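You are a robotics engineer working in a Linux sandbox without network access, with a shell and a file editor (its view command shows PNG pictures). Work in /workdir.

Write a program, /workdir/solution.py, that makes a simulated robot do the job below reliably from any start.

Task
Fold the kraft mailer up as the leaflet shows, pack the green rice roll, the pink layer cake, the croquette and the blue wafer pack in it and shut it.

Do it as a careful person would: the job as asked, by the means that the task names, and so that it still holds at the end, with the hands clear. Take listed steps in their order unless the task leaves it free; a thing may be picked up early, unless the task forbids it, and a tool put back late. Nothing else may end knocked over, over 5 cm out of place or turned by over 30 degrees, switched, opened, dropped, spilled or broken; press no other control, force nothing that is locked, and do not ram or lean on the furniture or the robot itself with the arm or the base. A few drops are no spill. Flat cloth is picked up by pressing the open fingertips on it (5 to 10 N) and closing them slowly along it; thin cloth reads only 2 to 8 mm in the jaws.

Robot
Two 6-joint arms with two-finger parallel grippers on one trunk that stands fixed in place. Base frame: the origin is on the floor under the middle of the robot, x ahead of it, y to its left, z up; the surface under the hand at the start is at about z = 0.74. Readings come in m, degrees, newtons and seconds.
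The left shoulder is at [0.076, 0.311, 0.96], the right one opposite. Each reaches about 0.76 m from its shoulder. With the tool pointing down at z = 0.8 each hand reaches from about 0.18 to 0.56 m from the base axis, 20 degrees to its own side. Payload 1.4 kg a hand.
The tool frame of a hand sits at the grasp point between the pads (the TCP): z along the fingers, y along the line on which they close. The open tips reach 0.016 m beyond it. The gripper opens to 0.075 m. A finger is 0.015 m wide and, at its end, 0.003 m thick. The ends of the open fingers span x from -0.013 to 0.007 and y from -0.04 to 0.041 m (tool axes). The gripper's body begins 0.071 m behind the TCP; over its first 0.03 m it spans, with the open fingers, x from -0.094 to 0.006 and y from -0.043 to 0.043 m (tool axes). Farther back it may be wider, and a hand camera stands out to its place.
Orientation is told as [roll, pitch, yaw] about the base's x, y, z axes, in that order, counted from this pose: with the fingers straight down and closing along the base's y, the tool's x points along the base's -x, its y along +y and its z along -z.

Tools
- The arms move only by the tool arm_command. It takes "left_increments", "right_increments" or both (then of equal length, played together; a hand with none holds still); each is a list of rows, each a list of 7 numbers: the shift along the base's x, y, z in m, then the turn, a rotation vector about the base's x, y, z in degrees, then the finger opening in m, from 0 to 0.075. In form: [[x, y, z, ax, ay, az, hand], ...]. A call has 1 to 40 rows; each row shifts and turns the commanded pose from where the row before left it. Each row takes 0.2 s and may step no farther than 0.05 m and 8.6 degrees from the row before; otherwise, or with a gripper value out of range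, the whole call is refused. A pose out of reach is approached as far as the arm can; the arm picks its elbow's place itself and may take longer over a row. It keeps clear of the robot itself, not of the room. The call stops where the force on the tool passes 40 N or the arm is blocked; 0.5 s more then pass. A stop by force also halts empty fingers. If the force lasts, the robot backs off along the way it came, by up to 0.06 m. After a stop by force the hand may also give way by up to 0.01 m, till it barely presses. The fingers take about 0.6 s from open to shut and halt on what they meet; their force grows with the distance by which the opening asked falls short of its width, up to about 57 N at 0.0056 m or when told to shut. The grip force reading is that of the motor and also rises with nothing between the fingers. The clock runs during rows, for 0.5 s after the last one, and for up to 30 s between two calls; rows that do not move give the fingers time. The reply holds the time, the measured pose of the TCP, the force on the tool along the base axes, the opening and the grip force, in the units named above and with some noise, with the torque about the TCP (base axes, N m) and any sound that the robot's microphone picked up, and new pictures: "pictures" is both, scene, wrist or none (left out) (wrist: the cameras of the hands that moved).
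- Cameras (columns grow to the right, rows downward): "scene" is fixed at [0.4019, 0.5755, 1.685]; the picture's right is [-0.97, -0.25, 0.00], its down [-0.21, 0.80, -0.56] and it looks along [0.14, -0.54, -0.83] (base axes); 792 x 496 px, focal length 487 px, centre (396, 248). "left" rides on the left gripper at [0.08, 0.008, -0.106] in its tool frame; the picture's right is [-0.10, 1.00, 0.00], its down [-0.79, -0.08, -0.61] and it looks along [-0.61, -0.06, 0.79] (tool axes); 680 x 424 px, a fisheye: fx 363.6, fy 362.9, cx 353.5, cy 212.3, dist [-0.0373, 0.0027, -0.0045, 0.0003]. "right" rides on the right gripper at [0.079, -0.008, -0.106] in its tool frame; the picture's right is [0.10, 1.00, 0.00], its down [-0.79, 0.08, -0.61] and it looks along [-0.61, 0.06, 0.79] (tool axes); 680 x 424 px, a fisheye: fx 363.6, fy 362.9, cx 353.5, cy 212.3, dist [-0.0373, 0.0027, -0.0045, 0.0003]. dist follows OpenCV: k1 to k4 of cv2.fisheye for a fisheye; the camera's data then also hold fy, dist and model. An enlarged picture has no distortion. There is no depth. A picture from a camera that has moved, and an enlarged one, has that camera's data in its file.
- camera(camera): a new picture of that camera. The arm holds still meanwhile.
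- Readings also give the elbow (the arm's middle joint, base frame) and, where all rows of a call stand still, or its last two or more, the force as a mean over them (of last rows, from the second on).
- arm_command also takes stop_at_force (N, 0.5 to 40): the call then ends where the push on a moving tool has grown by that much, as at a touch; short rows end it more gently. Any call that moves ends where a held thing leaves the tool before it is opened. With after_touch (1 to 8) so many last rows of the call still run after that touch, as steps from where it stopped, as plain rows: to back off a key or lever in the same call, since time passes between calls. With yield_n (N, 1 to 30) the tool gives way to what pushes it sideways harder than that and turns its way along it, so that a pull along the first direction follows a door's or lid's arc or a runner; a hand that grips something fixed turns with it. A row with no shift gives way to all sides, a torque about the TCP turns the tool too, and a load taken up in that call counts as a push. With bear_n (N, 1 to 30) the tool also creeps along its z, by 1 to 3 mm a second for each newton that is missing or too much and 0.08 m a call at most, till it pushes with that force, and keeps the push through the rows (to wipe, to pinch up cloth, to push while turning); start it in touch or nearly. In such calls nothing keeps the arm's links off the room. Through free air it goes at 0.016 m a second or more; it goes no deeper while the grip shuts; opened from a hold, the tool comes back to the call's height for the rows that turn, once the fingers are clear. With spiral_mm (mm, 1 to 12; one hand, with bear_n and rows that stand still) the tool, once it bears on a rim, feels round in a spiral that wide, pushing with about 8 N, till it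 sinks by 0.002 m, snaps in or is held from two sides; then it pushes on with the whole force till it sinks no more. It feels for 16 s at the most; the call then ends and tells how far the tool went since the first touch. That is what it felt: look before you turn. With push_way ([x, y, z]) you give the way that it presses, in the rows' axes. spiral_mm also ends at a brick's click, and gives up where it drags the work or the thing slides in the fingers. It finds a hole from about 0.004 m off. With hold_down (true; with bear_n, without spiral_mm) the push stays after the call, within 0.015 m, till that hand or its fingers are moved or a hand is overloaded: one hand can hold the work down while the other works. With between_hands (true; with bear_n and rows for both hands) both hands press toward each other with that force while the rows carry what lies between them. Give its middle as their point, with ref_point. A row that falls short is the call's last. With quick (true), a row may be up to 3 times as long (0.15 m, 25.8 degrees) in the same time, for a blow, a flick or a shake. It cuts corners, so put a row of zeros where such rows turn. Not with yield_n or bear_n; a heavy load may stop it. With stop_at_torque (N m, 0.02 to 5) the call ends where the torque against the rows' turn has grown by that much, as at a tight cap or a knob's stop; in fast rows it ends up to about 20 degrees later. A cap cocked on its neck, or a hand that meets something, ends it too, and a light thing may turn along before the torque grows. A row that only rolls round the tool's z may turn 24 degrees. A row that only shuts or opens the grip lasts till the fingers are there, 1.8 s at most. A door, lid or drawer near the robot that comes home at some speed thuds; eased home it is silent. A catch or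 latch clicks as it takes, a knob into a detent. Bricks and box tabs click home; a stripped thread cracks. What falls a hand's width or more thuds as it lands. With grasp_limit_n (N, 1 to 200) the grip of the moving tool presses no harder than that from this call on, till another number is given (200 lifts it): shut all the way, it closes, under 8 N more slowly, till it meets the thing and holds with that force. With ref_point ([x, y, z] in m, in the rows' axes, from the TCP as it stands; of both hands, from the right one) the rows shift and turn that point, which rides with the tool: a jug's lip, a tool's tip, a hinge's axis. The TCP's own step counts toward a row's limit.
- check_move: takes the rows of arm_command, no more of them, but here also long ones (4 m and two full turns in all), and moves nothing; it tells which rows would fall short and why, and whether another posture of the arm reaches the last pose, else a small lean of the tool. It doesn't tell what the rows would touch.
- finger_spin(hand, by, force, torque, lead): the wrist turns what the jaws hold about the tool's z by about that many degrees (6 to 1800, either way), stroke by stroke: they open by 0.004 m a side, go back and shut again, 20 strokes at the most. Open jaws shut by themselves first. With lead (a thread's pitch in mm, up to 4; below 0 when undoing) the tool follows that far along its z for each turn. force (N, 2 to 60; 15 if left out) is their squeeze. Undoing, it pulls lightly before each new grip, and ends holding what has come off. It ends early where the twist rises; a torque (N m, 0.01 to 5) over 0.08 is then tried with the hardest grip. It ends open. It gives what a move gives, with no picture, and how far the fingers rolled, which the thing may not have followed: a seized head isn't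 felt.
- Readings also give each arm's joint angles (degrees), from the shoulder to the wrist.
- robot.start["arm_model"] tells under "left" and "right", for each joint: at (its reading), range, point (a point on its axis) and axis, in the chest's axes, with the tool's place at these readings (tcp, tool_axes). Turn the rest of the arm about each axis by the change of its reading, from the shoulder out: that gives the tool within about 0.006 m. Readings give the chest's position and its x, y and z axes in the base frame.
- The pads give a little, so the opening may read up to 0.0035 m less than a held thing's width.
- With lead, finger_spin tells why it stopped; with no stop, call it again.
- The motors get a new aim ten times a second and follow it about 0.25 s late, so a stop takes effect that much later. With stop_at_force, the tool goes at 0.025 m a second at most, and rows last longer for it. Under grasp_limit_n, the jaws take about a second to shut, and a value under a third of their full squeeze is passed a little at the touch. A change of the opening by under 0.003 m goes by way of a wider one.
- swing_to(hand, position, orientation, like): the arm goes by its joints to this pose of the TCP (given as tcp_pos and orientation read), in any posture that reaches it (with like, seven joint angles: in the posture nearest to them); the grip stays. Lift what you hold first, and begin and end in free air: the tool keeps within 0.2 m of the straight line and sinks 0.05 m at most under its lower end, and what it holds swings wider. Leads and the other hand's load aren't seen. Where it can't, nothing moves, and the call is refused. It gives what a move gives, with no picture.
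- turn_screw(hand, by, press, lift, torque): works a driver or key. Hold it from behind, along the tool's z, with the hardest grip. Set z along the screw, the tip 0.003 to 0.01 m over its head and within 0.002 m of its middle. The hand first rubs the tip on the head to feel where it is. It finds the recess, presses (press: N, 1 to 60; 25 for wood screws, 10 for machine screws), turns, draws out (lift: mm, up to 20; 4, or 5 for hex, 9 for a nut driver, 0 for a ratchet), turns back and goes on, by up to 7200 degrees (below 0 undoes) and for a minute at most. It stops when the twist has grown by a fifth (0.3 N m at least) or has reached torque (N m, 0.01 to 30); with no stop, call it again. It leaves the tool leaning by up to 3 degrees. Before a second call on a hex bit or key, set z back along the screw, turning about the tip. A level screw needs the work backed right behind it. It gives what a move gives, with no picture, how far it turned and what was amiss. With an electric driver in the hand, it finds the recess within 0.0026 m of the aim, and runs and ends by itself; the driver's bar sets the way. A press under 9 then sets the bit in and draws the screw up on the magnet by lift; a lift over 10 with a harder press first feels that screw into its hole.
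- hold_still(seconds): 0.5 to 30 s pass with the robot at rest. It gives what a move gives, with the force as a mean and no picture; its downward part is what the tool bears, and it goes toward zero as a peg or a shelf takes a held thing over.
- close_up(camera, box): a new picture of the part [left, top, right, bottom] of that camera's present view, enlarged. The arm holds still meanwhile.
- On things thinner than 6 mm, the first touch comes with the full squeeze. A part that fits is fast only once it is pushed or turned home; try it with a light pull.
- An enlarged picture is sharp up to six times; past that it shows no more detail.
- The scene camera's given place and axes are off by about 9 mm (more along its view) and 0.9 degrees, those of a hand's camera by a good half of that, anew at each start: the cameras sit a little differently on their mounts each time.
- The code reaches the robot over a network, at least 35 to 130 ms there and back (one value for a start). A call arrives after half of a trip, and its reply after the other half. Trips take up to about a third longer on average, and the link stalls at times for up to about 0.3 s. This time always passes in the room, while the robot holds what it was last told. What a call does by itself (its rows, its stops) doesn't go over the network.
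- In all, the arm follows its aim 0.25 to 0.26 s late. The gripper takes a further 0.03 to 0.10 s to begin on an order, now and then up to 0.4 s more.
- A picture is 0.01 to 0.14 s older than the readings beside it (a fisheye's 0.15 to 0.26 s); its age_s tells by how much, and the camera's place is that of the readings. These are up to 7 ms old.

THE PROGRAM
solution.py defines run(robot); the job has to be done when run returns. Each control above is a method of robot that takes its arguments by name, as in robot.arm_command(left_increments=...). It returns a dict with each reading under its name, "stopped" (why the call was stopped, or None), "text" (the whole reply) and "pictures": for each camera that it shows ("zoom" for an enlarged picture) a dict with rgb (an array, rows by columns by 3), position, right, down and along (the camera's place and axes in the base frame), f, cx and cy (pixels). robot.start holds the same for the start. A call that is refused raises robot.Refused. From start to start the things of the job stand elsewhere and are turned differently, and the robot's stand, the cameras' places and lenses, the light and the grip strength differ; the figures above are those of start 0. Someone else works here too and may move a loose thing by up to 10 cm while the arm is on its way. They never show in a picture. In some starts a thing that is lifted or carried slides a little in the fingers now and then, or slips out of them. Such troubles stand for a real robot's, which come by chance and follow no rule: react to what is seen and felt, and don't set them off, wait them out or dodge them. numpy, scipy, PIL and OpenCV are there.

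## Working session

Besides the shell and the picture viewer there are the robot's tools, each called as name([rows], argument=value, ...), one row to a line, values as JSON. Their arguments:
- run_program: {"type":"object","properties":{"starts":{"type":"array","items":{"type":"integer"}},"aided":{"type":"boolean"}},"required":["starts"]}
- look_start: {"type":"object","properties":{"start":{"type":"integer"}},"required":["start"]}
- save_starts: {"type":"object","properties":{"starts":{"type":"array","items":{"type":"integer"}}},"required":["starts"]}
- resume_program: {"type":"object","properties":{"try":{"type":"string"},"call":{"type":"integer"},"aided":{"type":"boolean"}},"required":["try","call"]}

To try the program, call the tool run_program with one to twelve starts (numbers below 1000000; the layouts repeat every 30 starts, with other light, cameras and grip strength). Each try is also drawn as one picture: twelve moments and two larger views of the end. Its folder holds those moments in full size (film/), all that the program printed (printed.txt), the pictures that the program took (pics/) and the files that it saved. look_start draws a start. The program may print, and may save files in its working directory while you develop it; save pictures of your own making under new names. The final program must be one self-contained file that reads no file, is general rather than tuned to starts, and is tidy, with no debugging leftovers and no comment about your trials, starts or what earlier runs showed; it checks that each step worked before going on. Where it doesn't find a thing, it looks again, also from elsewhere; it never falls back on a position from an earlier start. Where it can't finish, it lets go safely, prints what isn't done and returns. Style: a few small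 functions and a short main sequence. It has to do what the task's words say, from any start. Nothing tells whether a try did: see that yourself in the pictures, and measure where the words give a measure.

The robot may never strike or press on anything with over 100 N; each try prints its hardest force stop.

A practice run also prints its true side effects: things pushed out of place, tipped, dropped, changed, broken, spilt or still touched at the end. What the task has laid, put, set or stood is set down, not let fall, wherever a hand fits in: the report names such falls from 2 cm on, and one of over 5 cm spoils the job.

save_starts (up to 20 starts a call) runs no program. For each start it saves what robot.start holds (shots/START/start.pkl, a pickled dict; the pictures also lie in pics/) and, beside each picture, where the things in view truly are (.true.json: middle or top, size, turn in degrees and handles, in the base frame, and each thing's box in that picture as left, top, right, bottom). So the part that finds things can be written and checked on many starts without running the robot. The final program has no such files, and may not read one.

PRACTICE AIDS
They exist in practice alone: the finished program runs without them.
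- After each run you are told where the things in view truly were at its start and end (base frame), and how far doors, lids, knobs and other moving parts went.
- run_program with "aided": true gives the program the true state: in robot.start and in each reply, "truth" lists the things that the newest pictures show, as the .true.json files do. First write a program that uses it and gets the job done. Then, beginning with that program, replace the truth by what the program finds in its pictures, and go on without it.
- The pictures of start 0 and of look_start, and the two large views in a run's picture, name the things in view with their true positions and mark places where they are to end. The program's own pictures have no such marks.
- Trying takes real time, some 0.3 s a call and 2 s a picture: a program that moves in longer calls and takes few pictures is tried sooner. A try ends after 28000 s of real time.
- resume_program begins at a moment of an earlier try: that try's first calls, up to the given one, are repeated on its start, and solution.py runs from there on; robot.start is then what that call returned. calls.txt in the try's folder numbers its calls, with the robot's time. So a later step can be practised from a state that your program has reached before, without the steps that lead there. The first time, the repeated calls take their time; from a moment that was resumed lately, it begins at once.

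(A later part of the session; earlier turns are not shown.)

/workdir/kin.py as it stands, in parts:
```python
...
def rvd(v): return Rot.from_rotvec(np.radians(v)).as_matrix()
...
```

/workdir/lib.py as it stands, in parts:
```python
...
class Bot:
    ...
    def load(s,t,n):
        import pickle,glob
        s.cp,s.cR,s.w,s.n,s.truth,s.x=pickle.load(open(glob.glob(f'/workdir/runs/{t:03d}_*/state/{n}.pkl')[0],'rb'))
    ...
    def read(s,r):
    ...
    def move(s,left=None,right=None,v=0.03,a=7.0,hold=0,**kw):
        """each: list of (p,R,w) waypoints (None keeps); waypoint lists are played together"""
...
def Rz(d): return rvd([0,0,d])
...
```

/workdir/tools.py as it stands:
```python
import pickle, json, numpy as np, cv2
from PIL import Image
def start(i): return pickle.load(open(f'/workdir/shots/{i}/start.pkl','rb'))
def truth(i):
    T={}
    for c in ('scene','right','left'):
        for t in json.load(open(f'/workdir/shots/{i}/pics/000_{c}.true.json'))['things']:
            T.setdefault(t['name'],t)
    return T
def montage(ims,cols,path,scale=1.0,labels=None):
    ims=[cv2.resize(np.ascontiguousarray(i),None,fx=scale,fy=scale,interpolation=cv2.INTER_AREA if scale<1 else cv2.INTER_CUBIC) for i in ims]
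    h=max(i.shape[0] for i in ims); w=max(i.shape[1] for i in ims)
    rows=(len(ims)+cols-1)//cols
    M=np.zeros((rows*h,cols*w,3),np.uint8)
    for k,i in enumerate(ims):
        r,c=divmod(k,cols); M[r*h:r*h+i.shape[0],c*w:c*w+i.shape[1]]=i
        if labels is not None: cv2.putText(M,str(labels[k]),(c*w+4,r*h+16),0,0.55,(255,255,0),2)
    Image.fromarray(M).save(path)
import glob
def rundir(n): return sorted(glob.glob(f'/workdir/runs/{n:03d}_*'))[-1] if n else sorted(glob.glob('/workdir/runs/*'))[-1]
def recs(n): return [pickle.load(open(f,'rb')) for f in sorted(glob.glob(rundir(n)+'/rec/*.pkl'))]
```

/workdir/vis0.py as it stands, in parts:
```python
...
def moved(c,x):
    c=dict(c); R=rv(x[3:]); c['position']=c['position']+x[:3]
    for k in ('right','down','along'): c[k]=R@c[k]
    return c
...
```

```bash
cd /workdir; mkdir -p src; cat > src/a_geom.py <<'E'
"""Fold the kraft mailer, pack the four snacks in it and shut it.

Lengths on the mailer are in millimetres in its own frame: u along the front wall, v from the
front wall towards the lid, z up from the table. All else is in metres in the robot's base frame.
"""
import cv2
import numpy as np
from scipy.spatial.transform import Rotation

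TABLE = 0.74
HANDS = ('left', 'right')
UP = np.array([0.0, 0.0, 1.0])
DOWN = np.diag([-1.0, 1.0, -1.0])
TIP = 0.016


class Failed(Exception):
    """A step could not be brought off."""


# ---------------------------------------------------------------- geometry

def turn(vector):
    return Rotation.from_rotvec(np.asarray(vector, float)).as_matrix()


def spin(axis, degrees):
    axis = np.asarray(axis, float)
    return turn(axis / np.linalg.norm(axis) * np.radians(degrees))


def rotvec(matrix):
    return Rotation.from_matrix(matrix).as_rotvec()


def unit(v):
    v = np.asarray(v, float)
    return v / (np.linalg.norm(v, axis=-1, keepdims=True) + 1e-12)


def wrap(degrees):
    return (degrees + 180.0) % 360.0 - 180.0


def project(cam, points):
    d = np.asarray(points) - cam['position']
    x, y, z = d @ cam['right'], d @ cam['down'], d @ cam['along']
    if cam.get('model') == 'fisheye':
        r = np.hypot(x, y) + 1e-12
        t = np.arctan2(r, z)
        scale = t * np.polyval([*cam['dist'][::-1], 1.0], np.minimum(t * t, 2.0)) / r
    else:
        scale = 1.0 / np.maximum(z, 1e-3)
    return np.stack([cam['cx'] + cam['f'] * x * scale, cam['cy'] + cam.get('fy', cam['f']) * y * scale], -1)


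def rays(cam, pixels):
    pixels = np.asarray(pixels, float)
    x = (pixels[..., 0] - cam['cx']) / cam['f']
    y = (pixels[..., 1] - cam['cy']) / cam.get('fy', cam['f'])
    z = np.ones_like(x)
    if cam.get('model') == 'fisheye':
        t = d = np.hypot(x, y) + 1e-12
        for _ in range(8):
            t = d / np.polyval([*cam['dist'][::-1], 1.0], t * t)
        x, y, z = x / d * np.sin(t), y / d * np.sin(t), np.cos(t)
    return unit(np.stack([x, y, z], -1) @ np.array([cam['right'], cam['down'], cam['along']]))


def on_plane(cam, pixels, z):
    d = rays(cam, pixels)
    return cam['position'] + d * ((z - cam['position'][2]) / np.minimum(d[..., 2:], -1e-3))


def sample(image, pixels):
    """Bilinear values of a picture at pixel places of any shape; zero outside it."""
    xy = np.asarray(pixels, np.float32)
    flat = xy.reshape(-1, 2) - 0.5
    flat = np.concatenate([flat, np.zeros((-len(flat) % 512 or 512, 2), np.float32)]).reshape(-1, 512, 2)
    values = cv2.remap(image, flat, None, cv2.INTER_LINEAR, borderMode=cv2.BORDER_CONSTANT)
    return values.reshape((-1,) + image.shape[2:])[:xy.size // 2].reshape(xy.shape[:-1] + image.shape[2:])


class Chain:
    """The kinematics of one arm."""
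    JOINTS = [0, 1, 3, 4, 5, 6]

    def __init__(self, model, chest):
        self.zero = np.radians(model['at'])[self.JOINTS]
        self.limits = np.radians(model['range'])[self.JOINTS]
        self.points = np.array(model['point'])[self.JOINTS] + chest
        self.axes = unit(np.array(model['axis'])[self.JOINTS])
        self.tcp = np.array(model['tcp']) + chest
        self.tool = Rotation.from_matrix(np.array(model['tool_axes']).T).as_matrix()

    def forward(self, q):
        """TCP, tool axes, and a point on and the direction of each joint's axis."""
        R, t, points, axes = np.eye(3), np.zeros(3), [], []
        for point, axis, r in zip(self.points, self.axes, turn(self.axes * (q - self.zero)[:, None])):
            points.append(R @ point + t)
            axes.append(R @ axis)
            t, R = R @ (point - r @ point) + t, R @ r
        return R @ self.tcp + t, R @ self.tool, np.array(points), np.array(axes)

    def jacobian(self, q, point):
        _, _, points, axes = self.forward(q)
        return np.vstack([np.cross(axes, point - points).T, axes.T])

    def inverse(self, p, R, q):
        """Joint angles for a pose, searched from q, and by how far they miss it."""
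        for _ in range(50):
            p0, R0, points, axes = self.forward(q)
            error = np.r_[p - p0, 0.2 * rotvec(R @ R0.T)]
            if np.linalg.norm(error) < 2e-5:
                break
            J = np.vstack([np.cross(axes, p0 - points).T, 0.2 * axes.T])
            step = np.linalg.solve(J.T @ J + 1e-4 * np.eye(6), J.T @ error)
            q = np.clip(q + step * min(1.0, 0.4 / (np.abs(step).max() + 1e-12)), *self.limits.T)
        return q, np.linalg.norm(error)


E
cat > src/b_card.py <<'E'
# ---------------------------------------------------------------- the mailer

def mirrored(half):
    return half + [(-u, v) for u, v in half[::-1] if u]


def die_cut():
    """Each panel's parent, a point on its crease, the way it points from there, and its outline."""
    panels = {
        'base': (None, (0, 0), (0, 1), mirrored([(91.7, -58), (91.7, 58)])),
        'front': ('base', (0, -58), (0, -1),
                  mirrored([(0, -108.5), (5, -109.5), (9.2, -113.6), (11, -118.9), (89.4, -118.9), (89.4, -58)])),
        'back': ('base', (0, 58), (0, 1), mirrored([(89.4, 58), (89.4, 120)])),
        'lid': ('back', (0, 120), (0, 1), mirrored([(83.3, 120), (83.3, 233.8)])),
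        'tuck': ('lid', (0, 233.8), (0, 1),
                 mirrored([(79.5, 233.8), (79.5, 267), (78, 276.5), (72.6, 284.6), (65.9, 289.1), (58.2, 290.7)])),
    }
    ear = [(89.4, 59.7), (139, 59.7), (142.8, 64), (142.8, 101.7), (118, 115.8), (89.4, 117.8)]
    for s, side in ((-1, 'L'), (1, 'R')):
        for name, parent, outline in (
                ('front ear', 'front', [(u, -v) for u, v in ear]),
                ('back ear', 'back', ear),
                ('outer', 'base', [(91.7, -58), (153.7, -58), (153.7, 58), (91.7, 58)]),
                ('top', 'outer ' + side, [(153.7, -55.5), (158.6, -55.3), (158.6, 55.3), (153.7, 55.5)]),
                ('inner', 'top ' + side, [(158.6, -55.3), (218.2, -52.3), (218.2, -41), (220.2, -40), (220.2, -21),
                                          (218.2, -20), (218.2, 20), (220.2, 21), (220.2, 40), (218.2, 41),
                                          (218.2, 52.3), (158.6, 55.3)]),
                ('wing', 'lid', [(83.3, 122.2), (92, 123.3), (100.4, 127), (110.2, 134), (121, 145.4),
                                 (129.2, 156.4), (137.3, 169.5), (137.3, 209.5), (83.3, 229.5)])):
            panels[f'{name} {side}'] = (parent, (s * outline[0][0], 0), (s, 0), [(s * u, v) for u, v in outline])
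    return panels


PANELS = die_cut()
NAMES = list(PANELS)
CREASES = NAMES[1:]
HALF_CARD = 0.0008


def rim_samples(step=6.0):
    """Points along every panel's rim in the flat blank, their outward directions, and their panels."""
    points, normals, owners = [], [], []
    for k, (_, _, _, outline) in enumerate(PANELS.values()):
        corners = np.array(outline, float)
        sense = np.sign(cv2.contourArea(corners.astype(np.float32), True))
        for a, b in zip(corners, np.roll(corners, -1, 0)):
            n = int(np.linalg.norm(b - a) / step + 0.4)
            for i in range(n):
                points.append([*(a + (b - a) * (i + 0.5) / n), 0.0])
                normals.append(sense * unit([b[1] - a[1], a[0] - b[0], 0.0]))
                owners.append(k)
    return np.array(points) / 1000, np.array(normals), np.array(owners)


def panel_map():
    """The number of the panel at each half millimetre of the flat blank, or -1."""
    image = np.full((1200, 1200), -1, np.int16)
    for k, (_, _, _, outline) in enumerate(PANELS.values()):
        cv2.fillPoly(image, [np.round((np.array(outline) + 300) * 2).astype(np.int32)], k)
    return image


def lineage():
    """Which creases carry which panels."""
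    table = np.zeros((len(NAMES), len(CREASES)), bool)
    for k, name in enumerate(NAMES):
        while name != 'base':
            table[k, CREASES.index(name)] = True
            name = PANELS[name][0]
    return table


RIM, RIM_OUT, RIM_PANEL = rim_samples()
PANEL_MAP = panel_map()
CARRIES = lineage()


class Card:
    """The mailer at a given place (x, y, yaw) with given crease angles, in radians."""

    def __init__(self, state):
        self.origin = np.array([state[0], state[1], TABLE])
        self.yaw = np.degrees(state[2])
        self.axes = turn(UP * state[2])
        self.angle = dict(zip(CREASES, np.degrees(state[3:])))
        R, t, self.pivots, self.hinges = [self.axes], [self.origin + UP * HALF_CARD], [], []
        for name, angle in zip(CREASES, state[3:]):
            parent, point, way, _ = PANELS[name]
            k = NAMES.index(parent)
            point, axis = np.array([*point, 0.0]) / 1000, np.array([way[1], -way[0], 0.0])
            r = turn(axis * angle)
            self.pivots.append(R[k] @ point + t[k])
            self.hinges.append(R[k] @ axis)
            R.append(R[k] @ r)
            t.append(self.pivots[-1] - R[-1] @ point)
        self.R, self.t = np.array(R), np.array(t)

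    def at(self, u, v, z):
        return self.origin + self.axes @ np.array([u, v, z]) / 1000

    def local(self, point):
        return 1000 * (point - self.origin) @ self.axes

    def on(self, panel, u, v, lift=0.0):
        """Where a point of the flat blank now is; lift is towards the panel's inner face."""
        k = NAMES.index(panel)
        return self.R[k] @ np.array([u, v, lift]) / 1000 + self.t[k]

    def rim(self):
        R = self.R[RIM_PANEL]
        return (np.einsum('nij,nj->ni', R, RIM) + self.t[RIM_PANEL], np.einsum('nij,nj->ni', R, RIM_OUT), R[:, :, 2])

    def hit(self, eye, directions):
        """The first panel that each ray meets (-1 for none), and how far off."""
        eyes = np.einsum('kji,kj->ki', self.R, eye - self.t)
        d = np.einsum('kji,nj->kni', self.R, directions)
        reach = -eyes[:, None, 2] / np.where(np.abs(d[..., 2]) < 1e-9, 1e-9, d[..., 2])
        cell = np.clip((eyes[:, None, :2] + reach[..., None] * d[..., :2]) * 2000 + 600.5, 0, 1199).astype(int)
        inside = (PANEL_MAP[cell[..., 1], cell[..., 0]] == np.arange(len(NAMES))[:, None]) & (reach > 0)
        reach = np.where(inside, reach, np.inf)
        return np.where(inside.any(0), reach.argmin(0), -1), reach.min(0)

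    def motion(self, points, panels):
        """How points of the given panels move with the place and with each crease."""
        J = np.zeros((len(points), 3 + len(CREASES), 3))
        J[:, 0, 0] = J[:, 1, 1] = 1.0
        J[:, 2] = np.cross(UP, points - self.origin)
        J[:, 3:] = np.cross(self.hinges, points[:, None] - np.array(self.pivots)) * CARRIES[panels][..., None]
        return J


E
cat > src/c_belief.py <<'E'
# ---------------------------------------------------------------- seeing

def warmth(rgb):
    """How much redder than blue each pixel is, and how bright."""
    image = cv2.GaussianBlur(rgb.astype(np.float32), (0, 0), 0.8)
    return (image[..., 0] - image[..., 2]) / (image[..., 0] + image[..., 2] + 40), image.mean(2)


def finger_apex(picture, guess, zoom=4, half=48):
    """The pixel at the very end of the dark finger near the guessed pixel, or None."""
    x0, y0 = int(guess[0] - half), int(guess[1] - half)
    grey = picture['rgb'][y0:y0 + 2 * half + 20, x0:x0 + 2 * half].astype(np.float32).max(2)
    grey = cv2.resize(cv2.GaussianBlur(grey, (0, 0), 0.6), None, fx=zoom, fy=zoom, interpolation=cv2.INTER_CUBIC)
    level = 0.6 * np.percentile(grey, 3) + 0.4 * np.percentile(grey, 70)
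    for _ in range(2):
        dark = cv2.morphologyEx((grey < level).astype(np.uint8), cv2.MORPH_OPEN, np.ones((2 * zoom, 2 * zoom)))
        n, labels, stats, _ = cv2.connectedComponentsWithStats(dark)
        blobs = [k for k in range(1, n) if 6 * zoom < stats[k, 1] < len(grey) - 12 * zoom
                 and stats[k, 1] + stats[k, 3] == len(grey)]
        if not blobs:
            return None
        ys, xs = np.nonzero(labels == max(blobs, key=lambda k: stats[k, 4]))
        top = ys.min()
        x = xs[ys < top + 3 * zoom].mean()
        beyond = grey[top - 6 * zoom:top - 3 * zoom, max(0, int(x) - 4 * zoom):int(x) + 4 * zoom]
        level = 0.5 * (grey[top + 6 * zoom, int(x)] + np.median(beyond))
    return np.array([x0 + (x + 0.5) / zoom, y0 + top / zoom])


class Belief:
    """One Kalman filter for the errors of both arms and all cameras, and for the mailer's place and creases.

    An arm's joints have a fixed error each, and a second one that changes as the joint turns.
    """
    FIXED = {'left': slice(0, 6), 'right': slice(18, 24)}
    DRIFT = {'left': slice(6, 12), 'right': slice(24, 30)}
    MOUNT = {'left': slice(12, 18), 'right': slice(30, 36), 'scene': slice(36, 42)}
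    CARD = slice(42, 45 + len(CREASES))
    DRIFT_SD = np.radians([0.6, 0.4, 0.4, 0.5, 0.5, 0.5])

    def __init__(self, chains):
        self.chains = chains
        self.x = np.zeros(self.CARD.stop)
        sd = np.full(len(self.x), 1e-3)
        for hand in HANDS:
            sd[self.FIXED[hand]] = np.radians([1.0, 1.5, 1.5, 2.0, 2.0, 2.0])
            sd[self.DRIFT[hand]] = self.DRIFT_SD
            sd[self.MOUNT[hand]] = [0.005] * 3 + [0.009] * 3
        sd[self.MOUNT['scene']] = [0.01] * 3 + [0.014] * 3
        self.P = np.diag(sd ** 2)
        self.seen_from = {}

    def card(self, x=None):
        return Card((self.x if x is None else x)[self.CARD])

    def index(self, crease):
        return self.CARD.start + 3 + CREASES.index(crease)

    def loosen(self, mm, degrees):
        """The mailer may have been shifted and turned by about so much."""
        k = np.arange(3) + self.CARD.start
        self.P[k, k] += np.array([mm / 1000, mm / 1000, np.radians(degrees)]) ** 2

    def expect(self, crease, degrees, give):
        k = self.index(crease)
        self.x[k], self.P[k], self.P[:, k] = np.radians(degrees), 0.0, 0.0
        self.P[k, k] = np.radians(give) ** 2

    def doubt(self, crease):
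        return np.degrees(np.sqrt(self.P[self.index(crease), self.index(crease)]))

    def kept(self, hand, q):
        """How much of each joint's changing error still holds at q."""
        moved = np.abs(q - self.seen_from.get(hand, q))
        return np.exp(-0.5 * (moved / 0.9) ** 2 - moved / 6.0)

    def advance(self, hand, q):
        keep, k = 0.995 * self.kept(hand, q), self.DRIFT[hand]
        self.x[k] *= keep
        self.P[k] *= keep[:, None]
        self.P[:, k] *= keep
        self.P[k, k] += np.diag(self.DRIFT_SD ** 2 * (1 - keep ** 2))
        self.seen_from[hand] = q

    def correction(self, hand, q, x=None):
        """The rigid motion that takes the hand from where it is read to where it truly is."""
        x = self.x if x is None else x
        p0, R0, _, _ = self.chains[hand].forward(q)
        p1, R1, _, _ = self.chains[hand].forward(q + x[self.FIXED[hand]] + self.kept(hand, q) * x[self.DRIFT[hand]])
        R = R1 @ R0.T
        return R, p1 - R @ p0

    def camera(self, picture, x=None):
        """The picture with its camera's true pose, and how that pose changes with the state."""
        x = self.x if x is None else x
        name, q = picture['camera'], picture.get('q')
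        axes = np.array([picture['right'], picture['down'], picture['along']]).T
        mount = x[self.MOUNT[name]]
        position, axes = picture['position'] + axes @ mount[:3], axes @ turn(mount[3:])
        J = np.zeros((6, len(x)))
        if name in HANDS:
            R, t = self.correction(name, q, x)
            position, axes = R @ position + t, R @ axes
            J[:, self.FIXED[name]] = J[:, self.DRIFT[name]] = self.chains[name].jacobian(q, position)
        J[:, self.MOUNT[name]] = np.kron(np.eye(2), axes)
        return dict(picture, position=position, right=axes[:, 0], down=axes[:, 1], along=axes[:, 2]), J

    def calibrate_mount(self, picture, tcp, tool, opening):
        """Find the hand camera's place on the gripper from both fingertips in its picture."""
        k = self.MOUNT[picture['camera']]
        tips = tcp + np.array([[0.0055, s * (opening / 2 + 0.0016), 0.0155] for s in (-1, 1)]) @ tool.T
        axes = np.array([picture['right'], picture['down'], picture['along']]).T

        def pixels(mount):
            right, down, along = (axes @ turn(mount[3:])).T
            return project(dict(picture, position=picture['position'] + axes @ mount[:3],
                                right=right, down=down, along=along), tips).ravel()

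        found = [finger_apex(picture, guess) for guess in pixels(self.x[k]).reshape(2, 2)]
        if found[0] is None or found[1] is None:
            return False
        x, J = self.x, np.zeros((4, len(self.x)))
        for _ in range(3):
            J[:, k] = np.array([pixels(x[k] + d) - pixels(x[k]) for d in 1e-5 * np.eye(6)]).T / 1e-5
            surprise = np.ravel(found) - pixels(x[k]) + J @ (x - self.x)
            S = J @ self.P @ J.T + 0.4 ** 2 * np.eye(4)
            gain = self.P @ J.T @ np.linalg.inv(S)
            x = self.x + gain @ surprise
        if surprise @ np.linalg.solve(S, surprise) > 25:
            return False
        self.x, self.P = x, self.P - gain @ J @ self.P
        return True

    def outline(self, picture, x):
        """The mailer's outline in a picture: pixels, outward normals, and their rates of change with the state."""
        cam, Jcam = self.camera(picture, x)
        card = self.card(x)
        points, out, faces = card.rim()
        sight = unit(points - cam['position'])
        away = unit(np.cross(sight, np.cross(out, faces)))
        away *= np.sign(np.sum(away * out, 1))[:, None]
        points = points + HALF_CARD * faces * np.sign(np.sum(away * faces, 1))[:, None]
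        pixels = project(cam, points)
        height, width = picture['rgb'].shape[:2]
        keep = (np.abs(pixels - [width / 2, height / 2]) < [width / 2 - 3, height / 2 - 3]).all(1)
        keep &= sight @ cam['along'] > 0.3
        for gap in (0.001, 0.003):
            keep &= card.hit(cam['position'], unit(points + gap * away - cam['position']))[0] < 0
        points, pixels, away, panels = points[keep], pixels[keep], away[keep], RIM_PANEL[keep]
        rate = np.stack([project(cam, points + d) - pixels for d in 1e-5 * np.eye(3)], -1) / 1e-5
        along = unit(np.einsum('nij,nj->ni', rate, np.cross(out, faces)[keep]))
        normal = along[:, ::-1] * [1, -1]
        normal *= np.sign(np.einsum('ni,nij,nj->n', normal, rate, away))[:, None]
        G = np.einsum('ni,nij->nj', normal, rate)
        J = -np.hstack([G, np.cross(points - cam['position'], G)]) @ Jcam
        J[:, self.CARD] = np.einsum('nkj,nj->nk', card.motion(points, panels), G)
        return pixels, normal, J, panels

    def update(self, picture, rng=np.random.default_rng(0)):
        """Fit the state to the card's edges in a picture. Returns how many edge points agreed."""
        if picture['camera'] in HANDS:
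            self.advance(picture['camera'], picture['q'])
        warm, light = warmth(picture['rgb'])
        x, spread = self.x, self.P
        information = np.linalg.inv(self.P)
        for tolerance in (6.0, 4.0, 2.5, 1.5, 1.0, 0.8):
            pixels, normal, J, panels = self.outline(picture, x)
            if len(pixels) < 10:
                return 0
            reach = np.minimum(2.5 * np.sqrt(np.einsum('ni,ij,nj->n', J, spread, J)) + 2 * tolerance, 70)
            steps = np.arange(-int(reach.max()) - 5, int(reach.max()) + 5.5, 0.5)
            line = pixels[:, None] + steps[None, :, None] * normal[:, None]
            w, lit = sample(warm, line), sample(light, line) > 45
            edge = (w[:, 6:-10] - w[:, 10:-6]) * (lit[:, :-16] & lit[:, 16:] & (w[:, :-16] > 0.09) & (w[:, 16:] < 0.02))
            steps = steps[8:-8]
            edge *= np.abs(steps) <= reach[:, None]
            peak = (edge[:, 1:-1] >= edge[:, :-2]) & (edge[:, 1:-1] > edge[:, 2:]) & (edge[:, 1:-1] > 0.04)
            nearest = np.where(peak, np.abs(steps[1:-1]), np.inf).argmin(1) + 1
            ok = peak.any(1)
            if ok.sum() < 10:
                return 0
            offset, Jk = steps[nearest][ok], J[ok]
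            step = np.zeros_like(x)
            for scale in np.geomspace(max(np.median(np.abs(offset)), tolerance), tolerance, 6):
                weight = 1 / (1 + ((offset - Jk @ step) / scale) ** 2) ** 2 / (1.5 * scale) ** 2
                spread = np.linalg.inv(information + (Jk.T * weight) @ Jk)
                step = spread @ (Jk.T @ (weight * offset) - information @ (x - self.x))
            x = x + step
        self.x, self.P = x, (spread + spread.T) / 2
        self.trace = (pixels, pixels[ok] + offset[:, None] * normal[ok], np.abs(offset - Jk @ step) < 2)
        return int(np.sum(np.abs(offset - Jk @ step) < 2))


E
cat > dev.py <<'E'
"""loads the parts of the program into one namespace"""
import glob as _g
for _f in sorted(_g.glob('/workdir/src/*.py')):
    exec(compile(open(_f).read(),_f,'exec'),globals())
np.set_printoptions(precision=1,suppress=True,linewidth=220)
def tag(r,name,key=None):
    p=dict(r['pictures'][key or name],camera=name)
    if name in HANDS: p['q']=np.radians(r[name+'_joint angles'])[Chain.JOINTS]
    return p
def toolR(o): return Rotation.from_euler('xyz',o,degrees=True).as_matrix()@DOWN
def overlay(bel,pic,trace=True):
    im=pic['rgb'].copy(); cam,_=bel.camera(pic); card=bel.card()
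    P,_,_=card.rim(); d=P-cam['position']; L=np.linalg.norm(d,axis=1)
    vis=card.hit(cam['position'],d/L[:,None])[1]>L-0.003
    for a in project(cam,P[vis&(d@cam['along']>0.02)]): cv2.circle(im,(int(a[0]),int(a[1])),1,(255,0,0),-1)
    if trace and getattr(bel,'trace',None) is not None:
        for a,g in zip(*bel.trace[1:]): cv2.circle(im,(int(a[0]),int(a[1])),1,(0,255,0) if g else (255,255,0),-1)
    return im
E
cat > t6.py <<'E'
from tools import *; from dev import *
import time
R=recs(9); s=R[0]
bel=Belief({h:Chain(s['arm_model'][h],np.array(s['chest position'])) for h in HANDS})
bel.x[42:45]=[0.468,0.099,np.radians(-78.3)]; bel.loosen(1,0.3)
print(bel.update(tag(s,'scene')))
done=set(); ims=[]
for r in R:
    for h in HANDS:
        if h in r['pictures']:
            p=tag(r,h); tcp=np.array(r[h+'_tcp_pos']); Rt=toolR(r[h+'_orientation'])
            if h not in done and bel.calibrate_mount(p,tcp,Rt,r[h+'_gripper_width']): done.add(h); print('mount',1000*bel.x[bel.MOUNT[h]])
            Ra,ta=bel.correction(h,p['q']); t=time.time(); n=bel.update(p); Rb,tb=bel.correction(h,p['q']); tp=tcp+TIP*Rt[:,2]
            print(h,n,'%.2fs'%(time.time()-t),'tip err',1000*(Rb@tp+tb-tp),'surprise',1000*((Rb-Ra)@tp+tb-ta),np.degrees(rotvec(Rb@Ra.T)))
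print(bel.x[42:44]*1000,np.degrees(bel.x[44:]))
for h in HANDS: print(np.degrees(bel.x[bel.FIXED[h]]),1000*bel.x[bel.MOUNT[h]])
E
python3 t6.py
```

```text
277
mount [ 4.7 -0.8 -6.6  0.6  2.2 -1.2]
left 157 0.05s tip err [ 1.7 -1.7 -2.9] surprise [ 1.7 -1.7 -2.9] [-1.1 -0.5 -0.9]
mount [ 4.6 -4.4 -6.8  2.2  2.1  3.2]
right 147 0.05s tip err [-2.2  7.7 -3.3] surprise [-2.2  7.7 -3.3] [1.8 1.1 0. ]
left 71 0.04s tip err [ 2.7  3.5 -4.5] surprise [ 4.9  4.9 -1.2] [-0.  -0.1  0.8]
left 166 0.05s tip err [-0.9  1.6 -1.2] surprise [-2.7 -2.   0.5] [ 0.1  0.2 -1.4]
left 149 0.05s tip err [ 2.9  3.6 -3.2] surprise [2.7 1.5 0.1] [ 0.2 -0.6  0.4]
left 118 0.05s tip err [ 2.2  3.4 -2.5] surprise [-0.2  0.8  0.1] [ 0.1 -0.1  0.1]
left 134 0.04s tip err [ 0.2  1.3 -4. ] surprise [-2.8 -1.6 -1.8] [ 0.5  0.1 -0.4]
left 174 0.05s tip err [-0.9  1.7 -1.7] surprise [ 0.6 -0.7  2.4] [-0.3 -0.3  0.3]
left 219 0.05s tip err [-0.9  0.7 -1.8] surprise [-0.4 -0.7 -0.1] [-0.3  0.1 -0. ]
left 153 0.04s tip err [ 0.9  4.2 -1.8] surprise [ 1.7  3.3 -0.2] [ 0.1 -0.1  0.4]
left 212 0.05s tip err [-1.   2.1 -1.4] surprise [-0.3 -1.4  0.2] [-0.2 -0.1 -0.4]
left 210 0.05s tip err [ 0.7  5.2 -0.9] surprise [1.7 2.3 0.8] [ 0.1 -0.1  0. ]
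left 133 0.04s tip err [ 1.7  5.4 -2. ] surprise [-0.7  1.  -1.6] [0.2 0.2 0. ]
left 149 0.04s tip err [ 1.3  1.3 -2.3] surprise [ 0.9 -2.2 -0.1] [-0.2 -0.3 -0.4]
left 136 0.04s tip err [ 1.   0.9 -2. ] surprise [-0.4 -0.2 -0. ] [0.1 0.  0. ]
left 155 0.05s tip err [ 1.5  3.5 -2. ] surprise [-0.6  1.5  0.2] [0.2 0.1 0.1]
right 195 0.05s tip err [  1.4 -12.8  -6.6] surprise [10.8 -9.9  0.2] [-1.3  0.2  0. ]
right 111 0.05s tip err [  1.1 -14.4  -7.5] surprise [ 1.2 -0.2 -4.1] [-0.  -0.5  0.2]
right 240 0.06s tip err [  1.7 -10.2  -7.9] surprise [-0.2  2.6 -1. ] [-0.7 -0.6 -0.3]
right 163 0.05s tip err [  2.4 -12.6  -7.5] surprise [ 1.2 -0.7  0.4] [-0.1 -0.3 -0.1]
right 210 0.05s tip err [ 1.2 -9.5 -4.8] surprise [ 0.4  2.1 -0.4] [ 0.3 -0.2  0.2]
right 210 0.05s tip err [-2.  -8.3 -6.6] surprise [-1.1  2.5 -1.3] [-0.  -0.  -0.2]
right 259 0.05s tip err [ 0.8 -8.  -7.4] surprise [ 0.8 -1.1 -1.3] [-0.2  0.1 -0.1]
right 195 0.05s tip err [-2.4 -7.7 -4.8] surprise [-1.1  2.   1.7] [ 0.1 -0.   0. ]
right 201 0.05s tip err [  0.3 -10.6  -5. ] surprise [ 2.6 -2.4 -0.1] [-0.1 -0.2 -0.4]
right 235 0.05s tip err [-2.5 -6.8 -4.9] surprise [-2.   2.8  0.6] [0.1 0.1 0.2]
right 172 0.04s tip err [  2.5 -12.9  -9. ] surprise [ 2.  -5.3 -2.2] [-0.4  0.2 -0.2]
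right 214 0.05s tip err [  0.4 -10.2  -6.8] surprise [-1.2  1.6  0.1] [ 0.2 -0.   0.3]
right 245 0.05s tip err [-2.5 -7.3 -4.9] surprise [-0.8  3.4  0.2] [ 0.3 -0.2 -0.2]
right 172 0.04s tip err [  3.3 -12.5  -7.1] surprise [ 3.  -4.5 -1. ] [-0.5  0.1 -0.2]
[465.4  97. ] [-79.    0.   -0.1  -0.1  -0.   -0.   -0.    0.    0.    0.    0.    0.   -0.    0.   -0.   -0.    0. ]
[-0.2  0.1  0.4 -0.2 -0.9 -1.9] [ 4.   0.2 -7.   7.   7.1 -1.4]
[-0.8  1.1 -1.   2.4 -0.  -0.7] [ 3.8 -4.2 -7.8  3.5  7.5  3.2]
```

```bash
cd /workdir; cat > solution.py <<'E'
import sys,time,os,pickle
sys.path.insert(0,'/workdir')
from lib import *
def run(robot):
    b=Bot(robot); h='right'; log=[]
    b.move(left=[([0.3,0.42,0.95],DOWN,0.075)])
    p0=np.array([0.37,0.02,0.84]); R=rvd([15,-10,0])@Rz(70)@DOWN
    def M(p,R,**k):
        r=b.move(right=[(p,R,0.075)],**k); log.append((b.cp[h].copy(),b.cR[h].copy(),r))
    M(p0,R,pictures='wrist')
    for ax in np.eye(3):
        for d in (3,6,10,15,30,27,24,20,15,0,-15,0):
            M(p0+ax*d/1000,R,pictures='wrist' if d in (30,0,-15) else 'none')
    for ax in np.eye(3):
        for d in (1,2,8,7,6,0):
            M(p0,rvd(ax*d)@R,pictures='wrist' if d in (8,0) else 'none')
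    for v in (0.002,0.01,0.04):
        for d in (40,0): M(p0+np.array([1,0,0])*d/1000,R,v=v)
    pickle.dump(log,open('log.pkl','wb'))
E
cat > t7.py <<'E'
from tools import *; from dev import *
R=recs(0); s=R[0]; h='right'
bel=Belief({h:Chain(s['arm_model'][h],np.array(s['chest position'])) for h in HANDS})
m=[t for t in s['truth'] if t['name']=='kraft mailer'][0]
bel.x[42:45]=[*m['centre'][:2],np.radians(m['yaw'])]; bel.loosen(1,0.3); ch=bel.chains[h]; q0=None
for k,(cp,cR,r) in enumerate(pickle.load(open(rundir(0)+'/log.pkl','rb'))):
    q=np.radians(r[h+'_joint angles'])[Chain.JOINTS]; qc,_=ch.inverse(cp,cR,q); tcp=np.array(r[h+'_tcp_pos']); Rt=toolR(r[h+'_orientation'])
    if q0 is None: q0=qc
    t=''
    if h in r['pictures']:
        p=tag(r,h)
        if k==0: bel.calibrate_mount(p,tcp,Rt,0.075)
        bel.P[bel.DRIFT[h],bel.DRIFT[h]]+=np.eye(6)*1e-4
        bel.update(p); Rb,tb=bel.correction(h,q); t=(1000*(Rb@tcp+tb-tcp),np.degrees(bel.x[bel.FIXED[h]]+bel.x[bel.DRIFT[h]]))
    print('dq',np.degrees(qc-q0),'lag',np.degrees(qc-q),1000*(cp-tcp),*t); q0=qc
E
```

```text
(no output)
```

run_program(starts=[15], aided=true)

```text
start 15: the program ran to its end; ended at 62 s after 62 calls; force stops 0; side effects: none; picture: runs/010_start15/film.png
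truly, at the start (base frame, m): kraft mailer middle [0.432, 0.083, 0.741], turned -72.0 degrees; green rice roll middle [0.443, 0.393, 0.754], turned -84.0 degrees; kraft mailer inside top [0.436, 0.085, 0.742], turned -72.0 degrees; pink layer cake middle [0.523, 0.396, 0.754], turned -93.0 degrees; croquette middle [0.41, -0.343, 0.754], turned 159.0 degrees; blue wafer pack middle [0.385, -0.419, 0.753], turned 168.0 degrees; kraft mailer left outer wall middle [0.394, 0.2, 0.741], turned to -0.0 degrees (shut 90.0, open 0.0); kraft mailer left front ear middle [0.313, 0.166, 0.741], turned to -0.0 degrees (shut 90.0, open 0.0); kraft mailer left wall top middle [0.384, 0.232, 0.741], turned to 0.0 degrees (shut 90.0, open 0.0); kraft mailer left inner wall middle [0.374, 0.263, 0.741], turned to 0.0 degrees (shut 90.0, open 0.0); kraft mailer right front ear middle [0.384, -0.053, 0.741], turned to -0.0 degrees (shut 90.0, open 0.0); kraft mailer front wall middle [0.348, 0.056, 0.741], turned to 0.0 degrees (shut 90.0, open 0.0); kraft mailer left back ear middle [0.48, 0.22, 0.741], turned to 0.0 degrees (shut 90.0, open 0.0); kraft mailer back wall middle [0.517, 0.111, 0.741], turned to -0.0 degrees (shut 90.0, open 0.0); kraft mailer right wall top middle [0.48, -0.065, 0.741], turned to 0.0 degrees (shut 90.0, open 0.0); kraft mailer right inner wall middle [0.49, -0.096, 0.741], turned to 0.0 degrees (shut 90.0, open 0.0)
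truly, at the end (base frame, m): kraft mailer middle [0.432, 0.083, 0.741], turned -72.0 degrees; green rice roll middle [0.443, 0.393, 0.754], turned -84.0 degrees; kraft mailer inside top [0.436, 0.085, 0.742], turned -72.0 degrees; pink layer cake middle [0.523, 0.396, 0.754], turned -93.0 degrees; croquette middle [0.41, -0.343, 0.754], turned 159.0 degrees; blue wafer pack middle [0.385, -0.419, 0.753], turned 168.0 degrees; kraft mailer front wall middle [0.348, 0.056, 0.741], turned to 0.0 degrees (shut 90.0, open 0.0); kraft mailer right front ear middle [0.384, -0.053, 0.741], turned to -0.0 degrees (shut 90.0, open 0.0); kraft mailer right outer wall middle [0.47, -0.033, 0.741], turned to -0.0 degrees (shut 90.0, open 0.0); kraft mailer right wall top middle [0.48, -0.065, 0.741], turned to 0.0 degrees (shut 90.0, open 0.0); kraft mailer right inner wall middle [0.49, -0.096, 0.741], turned to 0.0 degrees (shut 90.0, open 0.0); kraft mailer left front ear middle [0.313, 0.166, 0.741], turned to -0.0 degrees (shut 90.0, open 0.0); kraft mailer back wall middle [0.517, 0.111, 0.741], turned to -0.0 degrees (shut 90.0, open 0.0); kraft mailer right back ear middle [0.551, 0.001, 0.741], turned to 0.0 degrees (shut 90.0, open 0.0); kraft mailer left outer wall middle [0.394, 0.2, 0.741], turned to -0.0 degrees (shut 90.0, open 0.0); kraft mailer left wall top middle [0.384, 0.232, 0.741], turned to 0.0 degrees (shut 90.0, open 0.0)
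truly, parts that move: kraft mailer left outer wall turns from 90 (shut) to 0 (open) degrees: -0 at the start, -0 to -0 on the way, -0 at the end; kraft mailer left front ear turns from 90 (shut) to 0 (open) degrees: -0 at the start, -0 to -0 on the way, -0 at the end; kraft mailer left wall top turns from 90 (shut) to 0 (open) degrees: 0 at the start, 0 to 0 on the way, 0 at the end; kraft mailer left inner wall turns from 90 (shut) to 0 (open) degrees: 0 at the start, 0 to 0 on the way, 0 at the end; kraft mailer right front ear turns from 90 (shut) to 0 (open) degrees: -0 at the start, -0 to -0 on the way, -0 at the end; kraft mailer front wall turns from 90 (shut) to 0 (open) degrees: 0 at the start, 0 to 0 on the way, 0 at the end; kraft mailer left back ear turns from 90 (shut) to 0 (open) degrees: 0 at the start, 0 to 0 on the way, 0 at the end; kraft mailer back wall turns from 90 (shut) to 0 (open) degrees: -0 at the start, -0 to -0 on the way, -0 at the end
```

```bash
cd /workdir; python3 t7.py | sed 's/  */ /g'
```

```text
dq [0. 0. 0. 0. 0. 0.] lag [-0. 0.4 -0.1 -0.4 -0.5 -0.6] [ 0.5 2.2 -1.8] [ 3.4 -13.9 -5.8] [-2.3 0.8 -0.3 2. -2.9 -3.7]
dq [-0.3 0.4 -0.7 0.3 -0.1 -0.3] lag [ 0. 0.4 -0.1 -0.1 -0.5 -0.6] [ 0.1 1.6 -1.8]
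dq [-0.3 0.4 -0.7 0.3 -0.1 -0.3] lag [-0.2 0.3 -0.1 -0. -0.5 -0.6] [ 0.4 -0.5 -2. ]
dq [-0.4 0.6 -1. 0.4 -0.1 -0.4] lag [-0.3 0.4 -0.5 0.3 -0.5 -0.6] [ 1.6 -0.6 -1.4]
dq [-0.5 0.7 -1.3 0.5 -0.1 -0.4] lag [-0.2 0.4 -0.2 0.1 -0.4 -0.5] [ 0.8 -0.7 -1.7]
dq [-1.4 2.4 -4. 1.7 -0.4 -1.3] lag [-0.3 0.5 -0.4 0.4 -0.4 -0.6] [ 0.9 -0.6 -1.7] [ 1.3 -10. -6.7] [-1.7 1. -0.5 1.8 -3. -4. ]
dq [ 0.3 -0.5 0.8 -0.4 0.1 0.3] lag [-0.1 0. 0.3 0. -0.4 -0.3] [-1.4 -0.8 -2. ]
dq [ 0.3 -0.5 0.8 -0.3 0.1 0.3] lag [-0. -0.4 0.3 -0.2 -0.3 -0.3] [-0.3 0.9 1.7]
dq [ 0.4 -0.6 1.1 -0.5 0.1 0.3] lag [ 0.1 -0.5 0.3 -0.2 -0.2 -0.1] [-0.8 1.7 2.7]
dq [ 0.5 -0.8 1.3 -0.6 0.1 0.4] lag [ 0.1 -0.4 0.3 -0.3 -0.1 -0.1] [-0.4 1.3 2.2]
dq [ 1.4 -2.2 3.7 -1.6 0.4 1.4] lag [ 0.1 -0.4 0.4 -0.4 0. -0.1] [-0.4 1.2 1.2] [ 6.4 -12.5 -7.3] [-2.5 1.4 -0.9 1.9 -3.1 -4.5]
dq [ 1.5 -2.1 3.5 -1.4 0.5 1.4] lag [ 0.1 -0.4 0.2 -0.3 -0. -0.1] [-0.2 1.2 1.8] [ 5.5 -12.4 -7.1] [-2.4 1.3 -0.8 2. -3.1 -4.6]
dq [-1.5 2.1 -3.5 1.4 -0.5 -1.4] lag [-0.3 0.8 -0.5 0.3 -0.2 -0.4] [ 1.8 -0.7 -3. ] [ 0.8 -11. -7.4] [-1.9 1.1 -0.3 2. -3.1 -4.3]
dq [ 0.3 0.5 -0.8 0.3 0.1 0.3] lag [-0.2 0.5 -0.5 0.2 -0.2 -0.2] [ 1.3 -0.2 -1.6]
dq [ 0.3 0.5 -0.8 0.3 0.1 0.3] lag [ 0. 0.5 -0.3 0.2 -0.1 -0. ] [ 0. 0.9 -1.7]
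dq [ 0.4 0.6 -1.1 0.4 0.1 0.3] lag [ 0.2 0.5 -0.4 0.1 0. -0. ] [-0.8 1.5 -1.9]
dq [ 0.4 0.8 -1.3 0.5 0.1 0.4] lag [ 0.1 0.5 -0.5 0.3 0. 0. ] [-0.2 0.9 -1.5]
dq [ 1.3 2.5 -4.2 1.7 0.4 1.2] lag [ 0.1 0.5 -0.3 0.2 0. 0. ] [-0.1 0.4 -2.1] [ 5.6 -15. -7.1] [-2.4 0.9 -0.3 1.9 -3. -4.4]
dq [-0.2 -0.5 0.9 -0.3 -0.1 -0.2] lag [-0.2 0.1 0.5 -0.2 -0.1 -0.2] [-0.3 -2.4 -2.5]
dq [-0.2 -0.5 0.8 -0.3 -0.1 -0.2] lag [-0.1 -0.4 0.5 -0.4 -0. -0.4] [ 1. -0.7 1.6]
dq [-0.3 -0.7 1.1 -0.5 -0.1 -0.3] lag [-0.2 -0.5 0.4 -0.4 -0.1 -0.4] [ 1.3 -0.6 1.8]
dq [-0.4 -0.8 1.4 -0.6 -0.1 -0.4] lag [-0.2 -0.4 0.6 -0.5 -0.3 -0.4] [ 1. -0.3 1.2]
dq [-1.3 -2.3 3.9 -1.5 -0.4 -1.3] lag [-0.2 -0.4 0.7 -0.6 -0.4 -0.5] [ 0.7 -0.8 0.7] [ 3. -9.7 -7.8] [-1.9 1.4 -0.8 1.8 -3.1 -4.4]
dq [-1.4 -2.2 3.7 -1.4 -0.4 -1.3] lag [-0.2 -0.4 0.4 -0.5 -0.4 -0.5] [ 1.1 -0.5 0.4] [ 2.5 -8.9 -7.3] [-1.9 1.5 -1. 2. -3.1 -4.3]
dq [ 1.4 2.2 -3.7 1.4 0.4 1.3] lag [ 0.3 0.7 -0.3 0.1 -0.1 0. ] [-1.8 1.8 -3.6] [ 3.4 -14.4 -7.7] [-2.4 1.1 -0.3 2.1 -3. -4.4]
dq [-0. -0.2 -0.3 0.6 -0. -0. ] lag [ 0.2 0.5 -0.3 0.2 -0.1 0. ] [-1.2 1.2 -2.2]
dq [-0. -0.2 -0.3 0.6 0. -0. ] lag [ 0.2 0.2 0. -0. -0.1 0. ] [-1.7 1.3 -1.3]
dq [ 0. -0.3 -0.5 0.8 -0. 0. ] lag [ 0.2 -0.1 -0.1 0.1 -0.1 0. ] [-0.9 1.8 1.4]
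dq [ 0. -0.4 -0.6 1. 0. 0. ] lag [ 0.2 -0.5 -0.2 0. -0.1 0. ] [-0.3 2.5 3.8]
dq [ 0. -1. -2. 2.9 0. 0. ] lag [ 0.1 -0.4 -0.1 0.1 -0.1 -0.1] [0.2 1.4 3.3] [ 5. -12.5 -9. ] [-2.4 1.3 -0.4 1.5 -3.1 -4.4]
dq [-0. 0.2 0.4 -0.6 -0. -0. ] lag [ 0.1 -0.2 0.2 -0.4 -0.1 -0.1] [-0.2 1. 0.3]
dq [-0. 0.2 0.4 -0.6 0. 0. ] lag [-0. -0. 0.4 -0.4 -0.1 -0.1] [-0.5 0.4 -1.5]
dq [-0. 0.3 0.5 -0.8 -0. 0. ] lag [-0. 0.3 0.4 -0.5 -0.1 -0.2] [-0.6 0. -3.5]
dq [-0. 0.3 0.6 -1. -0. -0. ] lag [-0. 0.3 0.4 -0.6 -0.1 -0.2] [-0.7 -0.5 -4.6]
dq [ 0. 1.1 1.7 -2.9 -0. 0. ] lag [-0.1 0.3 0.4 -0.3 -0.1 -0.2] [-0.3 -1.1 -3.4] [ 4.6 -12.8 -4.9] [-2.4 0.9 -0.6 2.2 -3.2 -4.5]
dq [-0. 1.3 1.5 -2.8 0. -0. ] lag [ 0.1 0.3 0.4 -0.4 -0.1 -0.2] [-1.5 -0.6 -3.4] [ 3.4 -12.3 -5.5] [-2.2 1. -0.8 2.4 -3.1 -4.4]
dq [ 0. -1.3 -1.5 2.8 0. -0. ] lag [-0. -0.6 -0.3 0.2 -0.1 -0.2] [1.6 2. 5.9] [ 4.4 -11.7 -7.6] [-2.3 1.4 -0.8 1.9 -3.1 -4.4]
dq [-0.3 -0.6 1.1 -1.2 -0.7 -0. ] lag [-0.1 -0.6 0.7 -0.8 -0.2 -0.2] [0.2 0. 1.7]
dq [-0.3 -0.6 1.1 -1.2 -0.7 -0. ] lag [-0.1 -0.5 0.7 -0.7 -0.3 -0.2] [ 0.4 -0.4 1.3]
dq [-1.7 -3.3 6.3 -7.3 -4.5 -0. ] lag [-0.1 -0.5 0.6 -0.7 -0.4 -0.2] [ 0.2 -0.1 1.2] [ 2.7 -12.7 -7.7] [-2. 1.4 -1. 2.7 -2.6 -4.5]
dq [ 0.3 0.5 -1. 1.2 0.8 -0. ] lag [ 0. -0.1 -0.2 -0.1 0.3 -0.1] [1.4 0.6 1.3]
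dq [ 0.3 0.5 -1. 1.2 0.8 -0. ] lag [ 0.1 0.4 -0.4 0.3 0.4 0. ] [-0.4 0. -1.8]
dq [ 1.7 3.4 -6.4 7.3 4.5 0.1] lag [ 0.1 0.6 -0.4 0.2 0.1 0. ] [ 0. 1. -2.] [ 4.6 -10.3 -6.4] [-2.3 1. -0.5 1.4 -3.5 -4. ]
dq [-0.3 0.6 -1.1 1.2 -0.8 -0.1] lag [-0.1 0.4 -0.3 0.1 -0.3 -0. ] [-0.4 0.5 -2. ]
dq [-0.3 0.6 -1.1 1.2 -0.8 -0.1] lag [-0.1 0.4 -0.3 0.1 -0.1 -0.1] [ 0.2 -0.1 -1.7]
dq [-1.7 3.8 -6.8 7.3 -4.6 -0.6] lag [-0.1 0.5 -0.5 0.3 -0.1 -0. ] [ 0.7 -0.1 -1.9] [ 4.5 -9.8 -5. ] [-1.9 0.9 -0.4 1.3 -2.4 -4.2]
dq [ 0.3 -0.7 1.2 -1.2 0.7 0.1] lag [ 0. -0.1 0.6 -0.4 0.2 -0. ] [-0.7 -1. -1.6]
dq [ 0.3 -0.7 1.2 -1.2 0.8 0.1] lag [ 0.2 -0.6 0.8 -1. 0.5 0.1] [0.4 0.7 1.3]
dq [ 1.7 -3.6 6.6 -7.2 4.6 0.5] lag [ 0.1 -0.2 0.1 -0.2 0.1 0.1] [0. 1.1 1.3] [ 3.7 -12.2 -9.2] [-2.5 1.7 -1. 2.3 -3.8 -4.5]
dq [-0. -0. 0. 0. -0.3 -1. ] lag [ 0.1 -0.4 0.1 -0.1 0. -0.1] [-0.1 1.2 2.2]
dq [-0. -0. 0. 0. -0.3 -1. ] lag [ 0. -0.3 0. -0. -0.4 -0.4] [-0.5 1.2 1.8]
dq [-0.2 -0.1 0.1 0.5 -1.9 -5.9] lag [ 0.2 -0.3 0.1 0. -0.4 -0.4] [-0.9 1.5 2.4] [ 4.4 -11.2 -6.6] [-2.2 1.3 -0.9 2.1 -2.9 -4.3]
dq [ 0. 0. -0. -0.1 0.3 1. ] lag [-0. -0.3 0.1 -0.2 -0.1 0.2] [0.4 1. 2.1]
dq [ 0. 0. 0. -0.1 0.3 1. ] lag [ 0. -0.2 -0. -0.1 0.3 0.3] [0.4 0.5 1.8]
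dq [ 0.2 0.1 -0.1 -0.4 1.9 5.9] lag [ 0.1 -0.1 -0. -0. 0.1 0.2] [0.4 0.9 1.5] [ 4.5 -11.6 -6.9] [-2.3 1.3 -0.8 2. -3.2 -4.9]
dq [ -3.6 6.2 -10.6 4.6 -1.1 -3.5] lag [-0.2 0.3 0. -0.1 -0.2 -0.2] [ 0.9 -1.1 -1.8]
dq [ 3.6 -6.2 10.6 -4.6 1.1 3.5] lag [ 0.2 -0.5 0.6 -0.6 0.3 0.1] [-0.6 0.6 1.4]
dq [ -3.6 6.2 -10.6 4.6 -1.1 -3.5] lag [-0.2 0.4 -0.3 0.1 -0.2 -0.2] [ 1.2 -0.5 -2. ]
dq [ 3.6 -6.2 10.6 -4.6 1.1 3.5] lag [ 0.2 -0.4 0.3 -0.3 0.2 0.1] [0.1 1.3 1.8]
dq [ -3.6 6.2 -10.6 4.6 -1.1 -3.5] lag [-0.2 0.4 -0.5 0.3 -0.1 -0.2] [ 1.3 -1. -1.4]
dq [ 3.6 -6.2 10.6 -4.6 1.1 3.5] lag [ 0.2 -0.6 0.5 -0.5 0.2 0.1] [-0.5 1.2 2.2]
```

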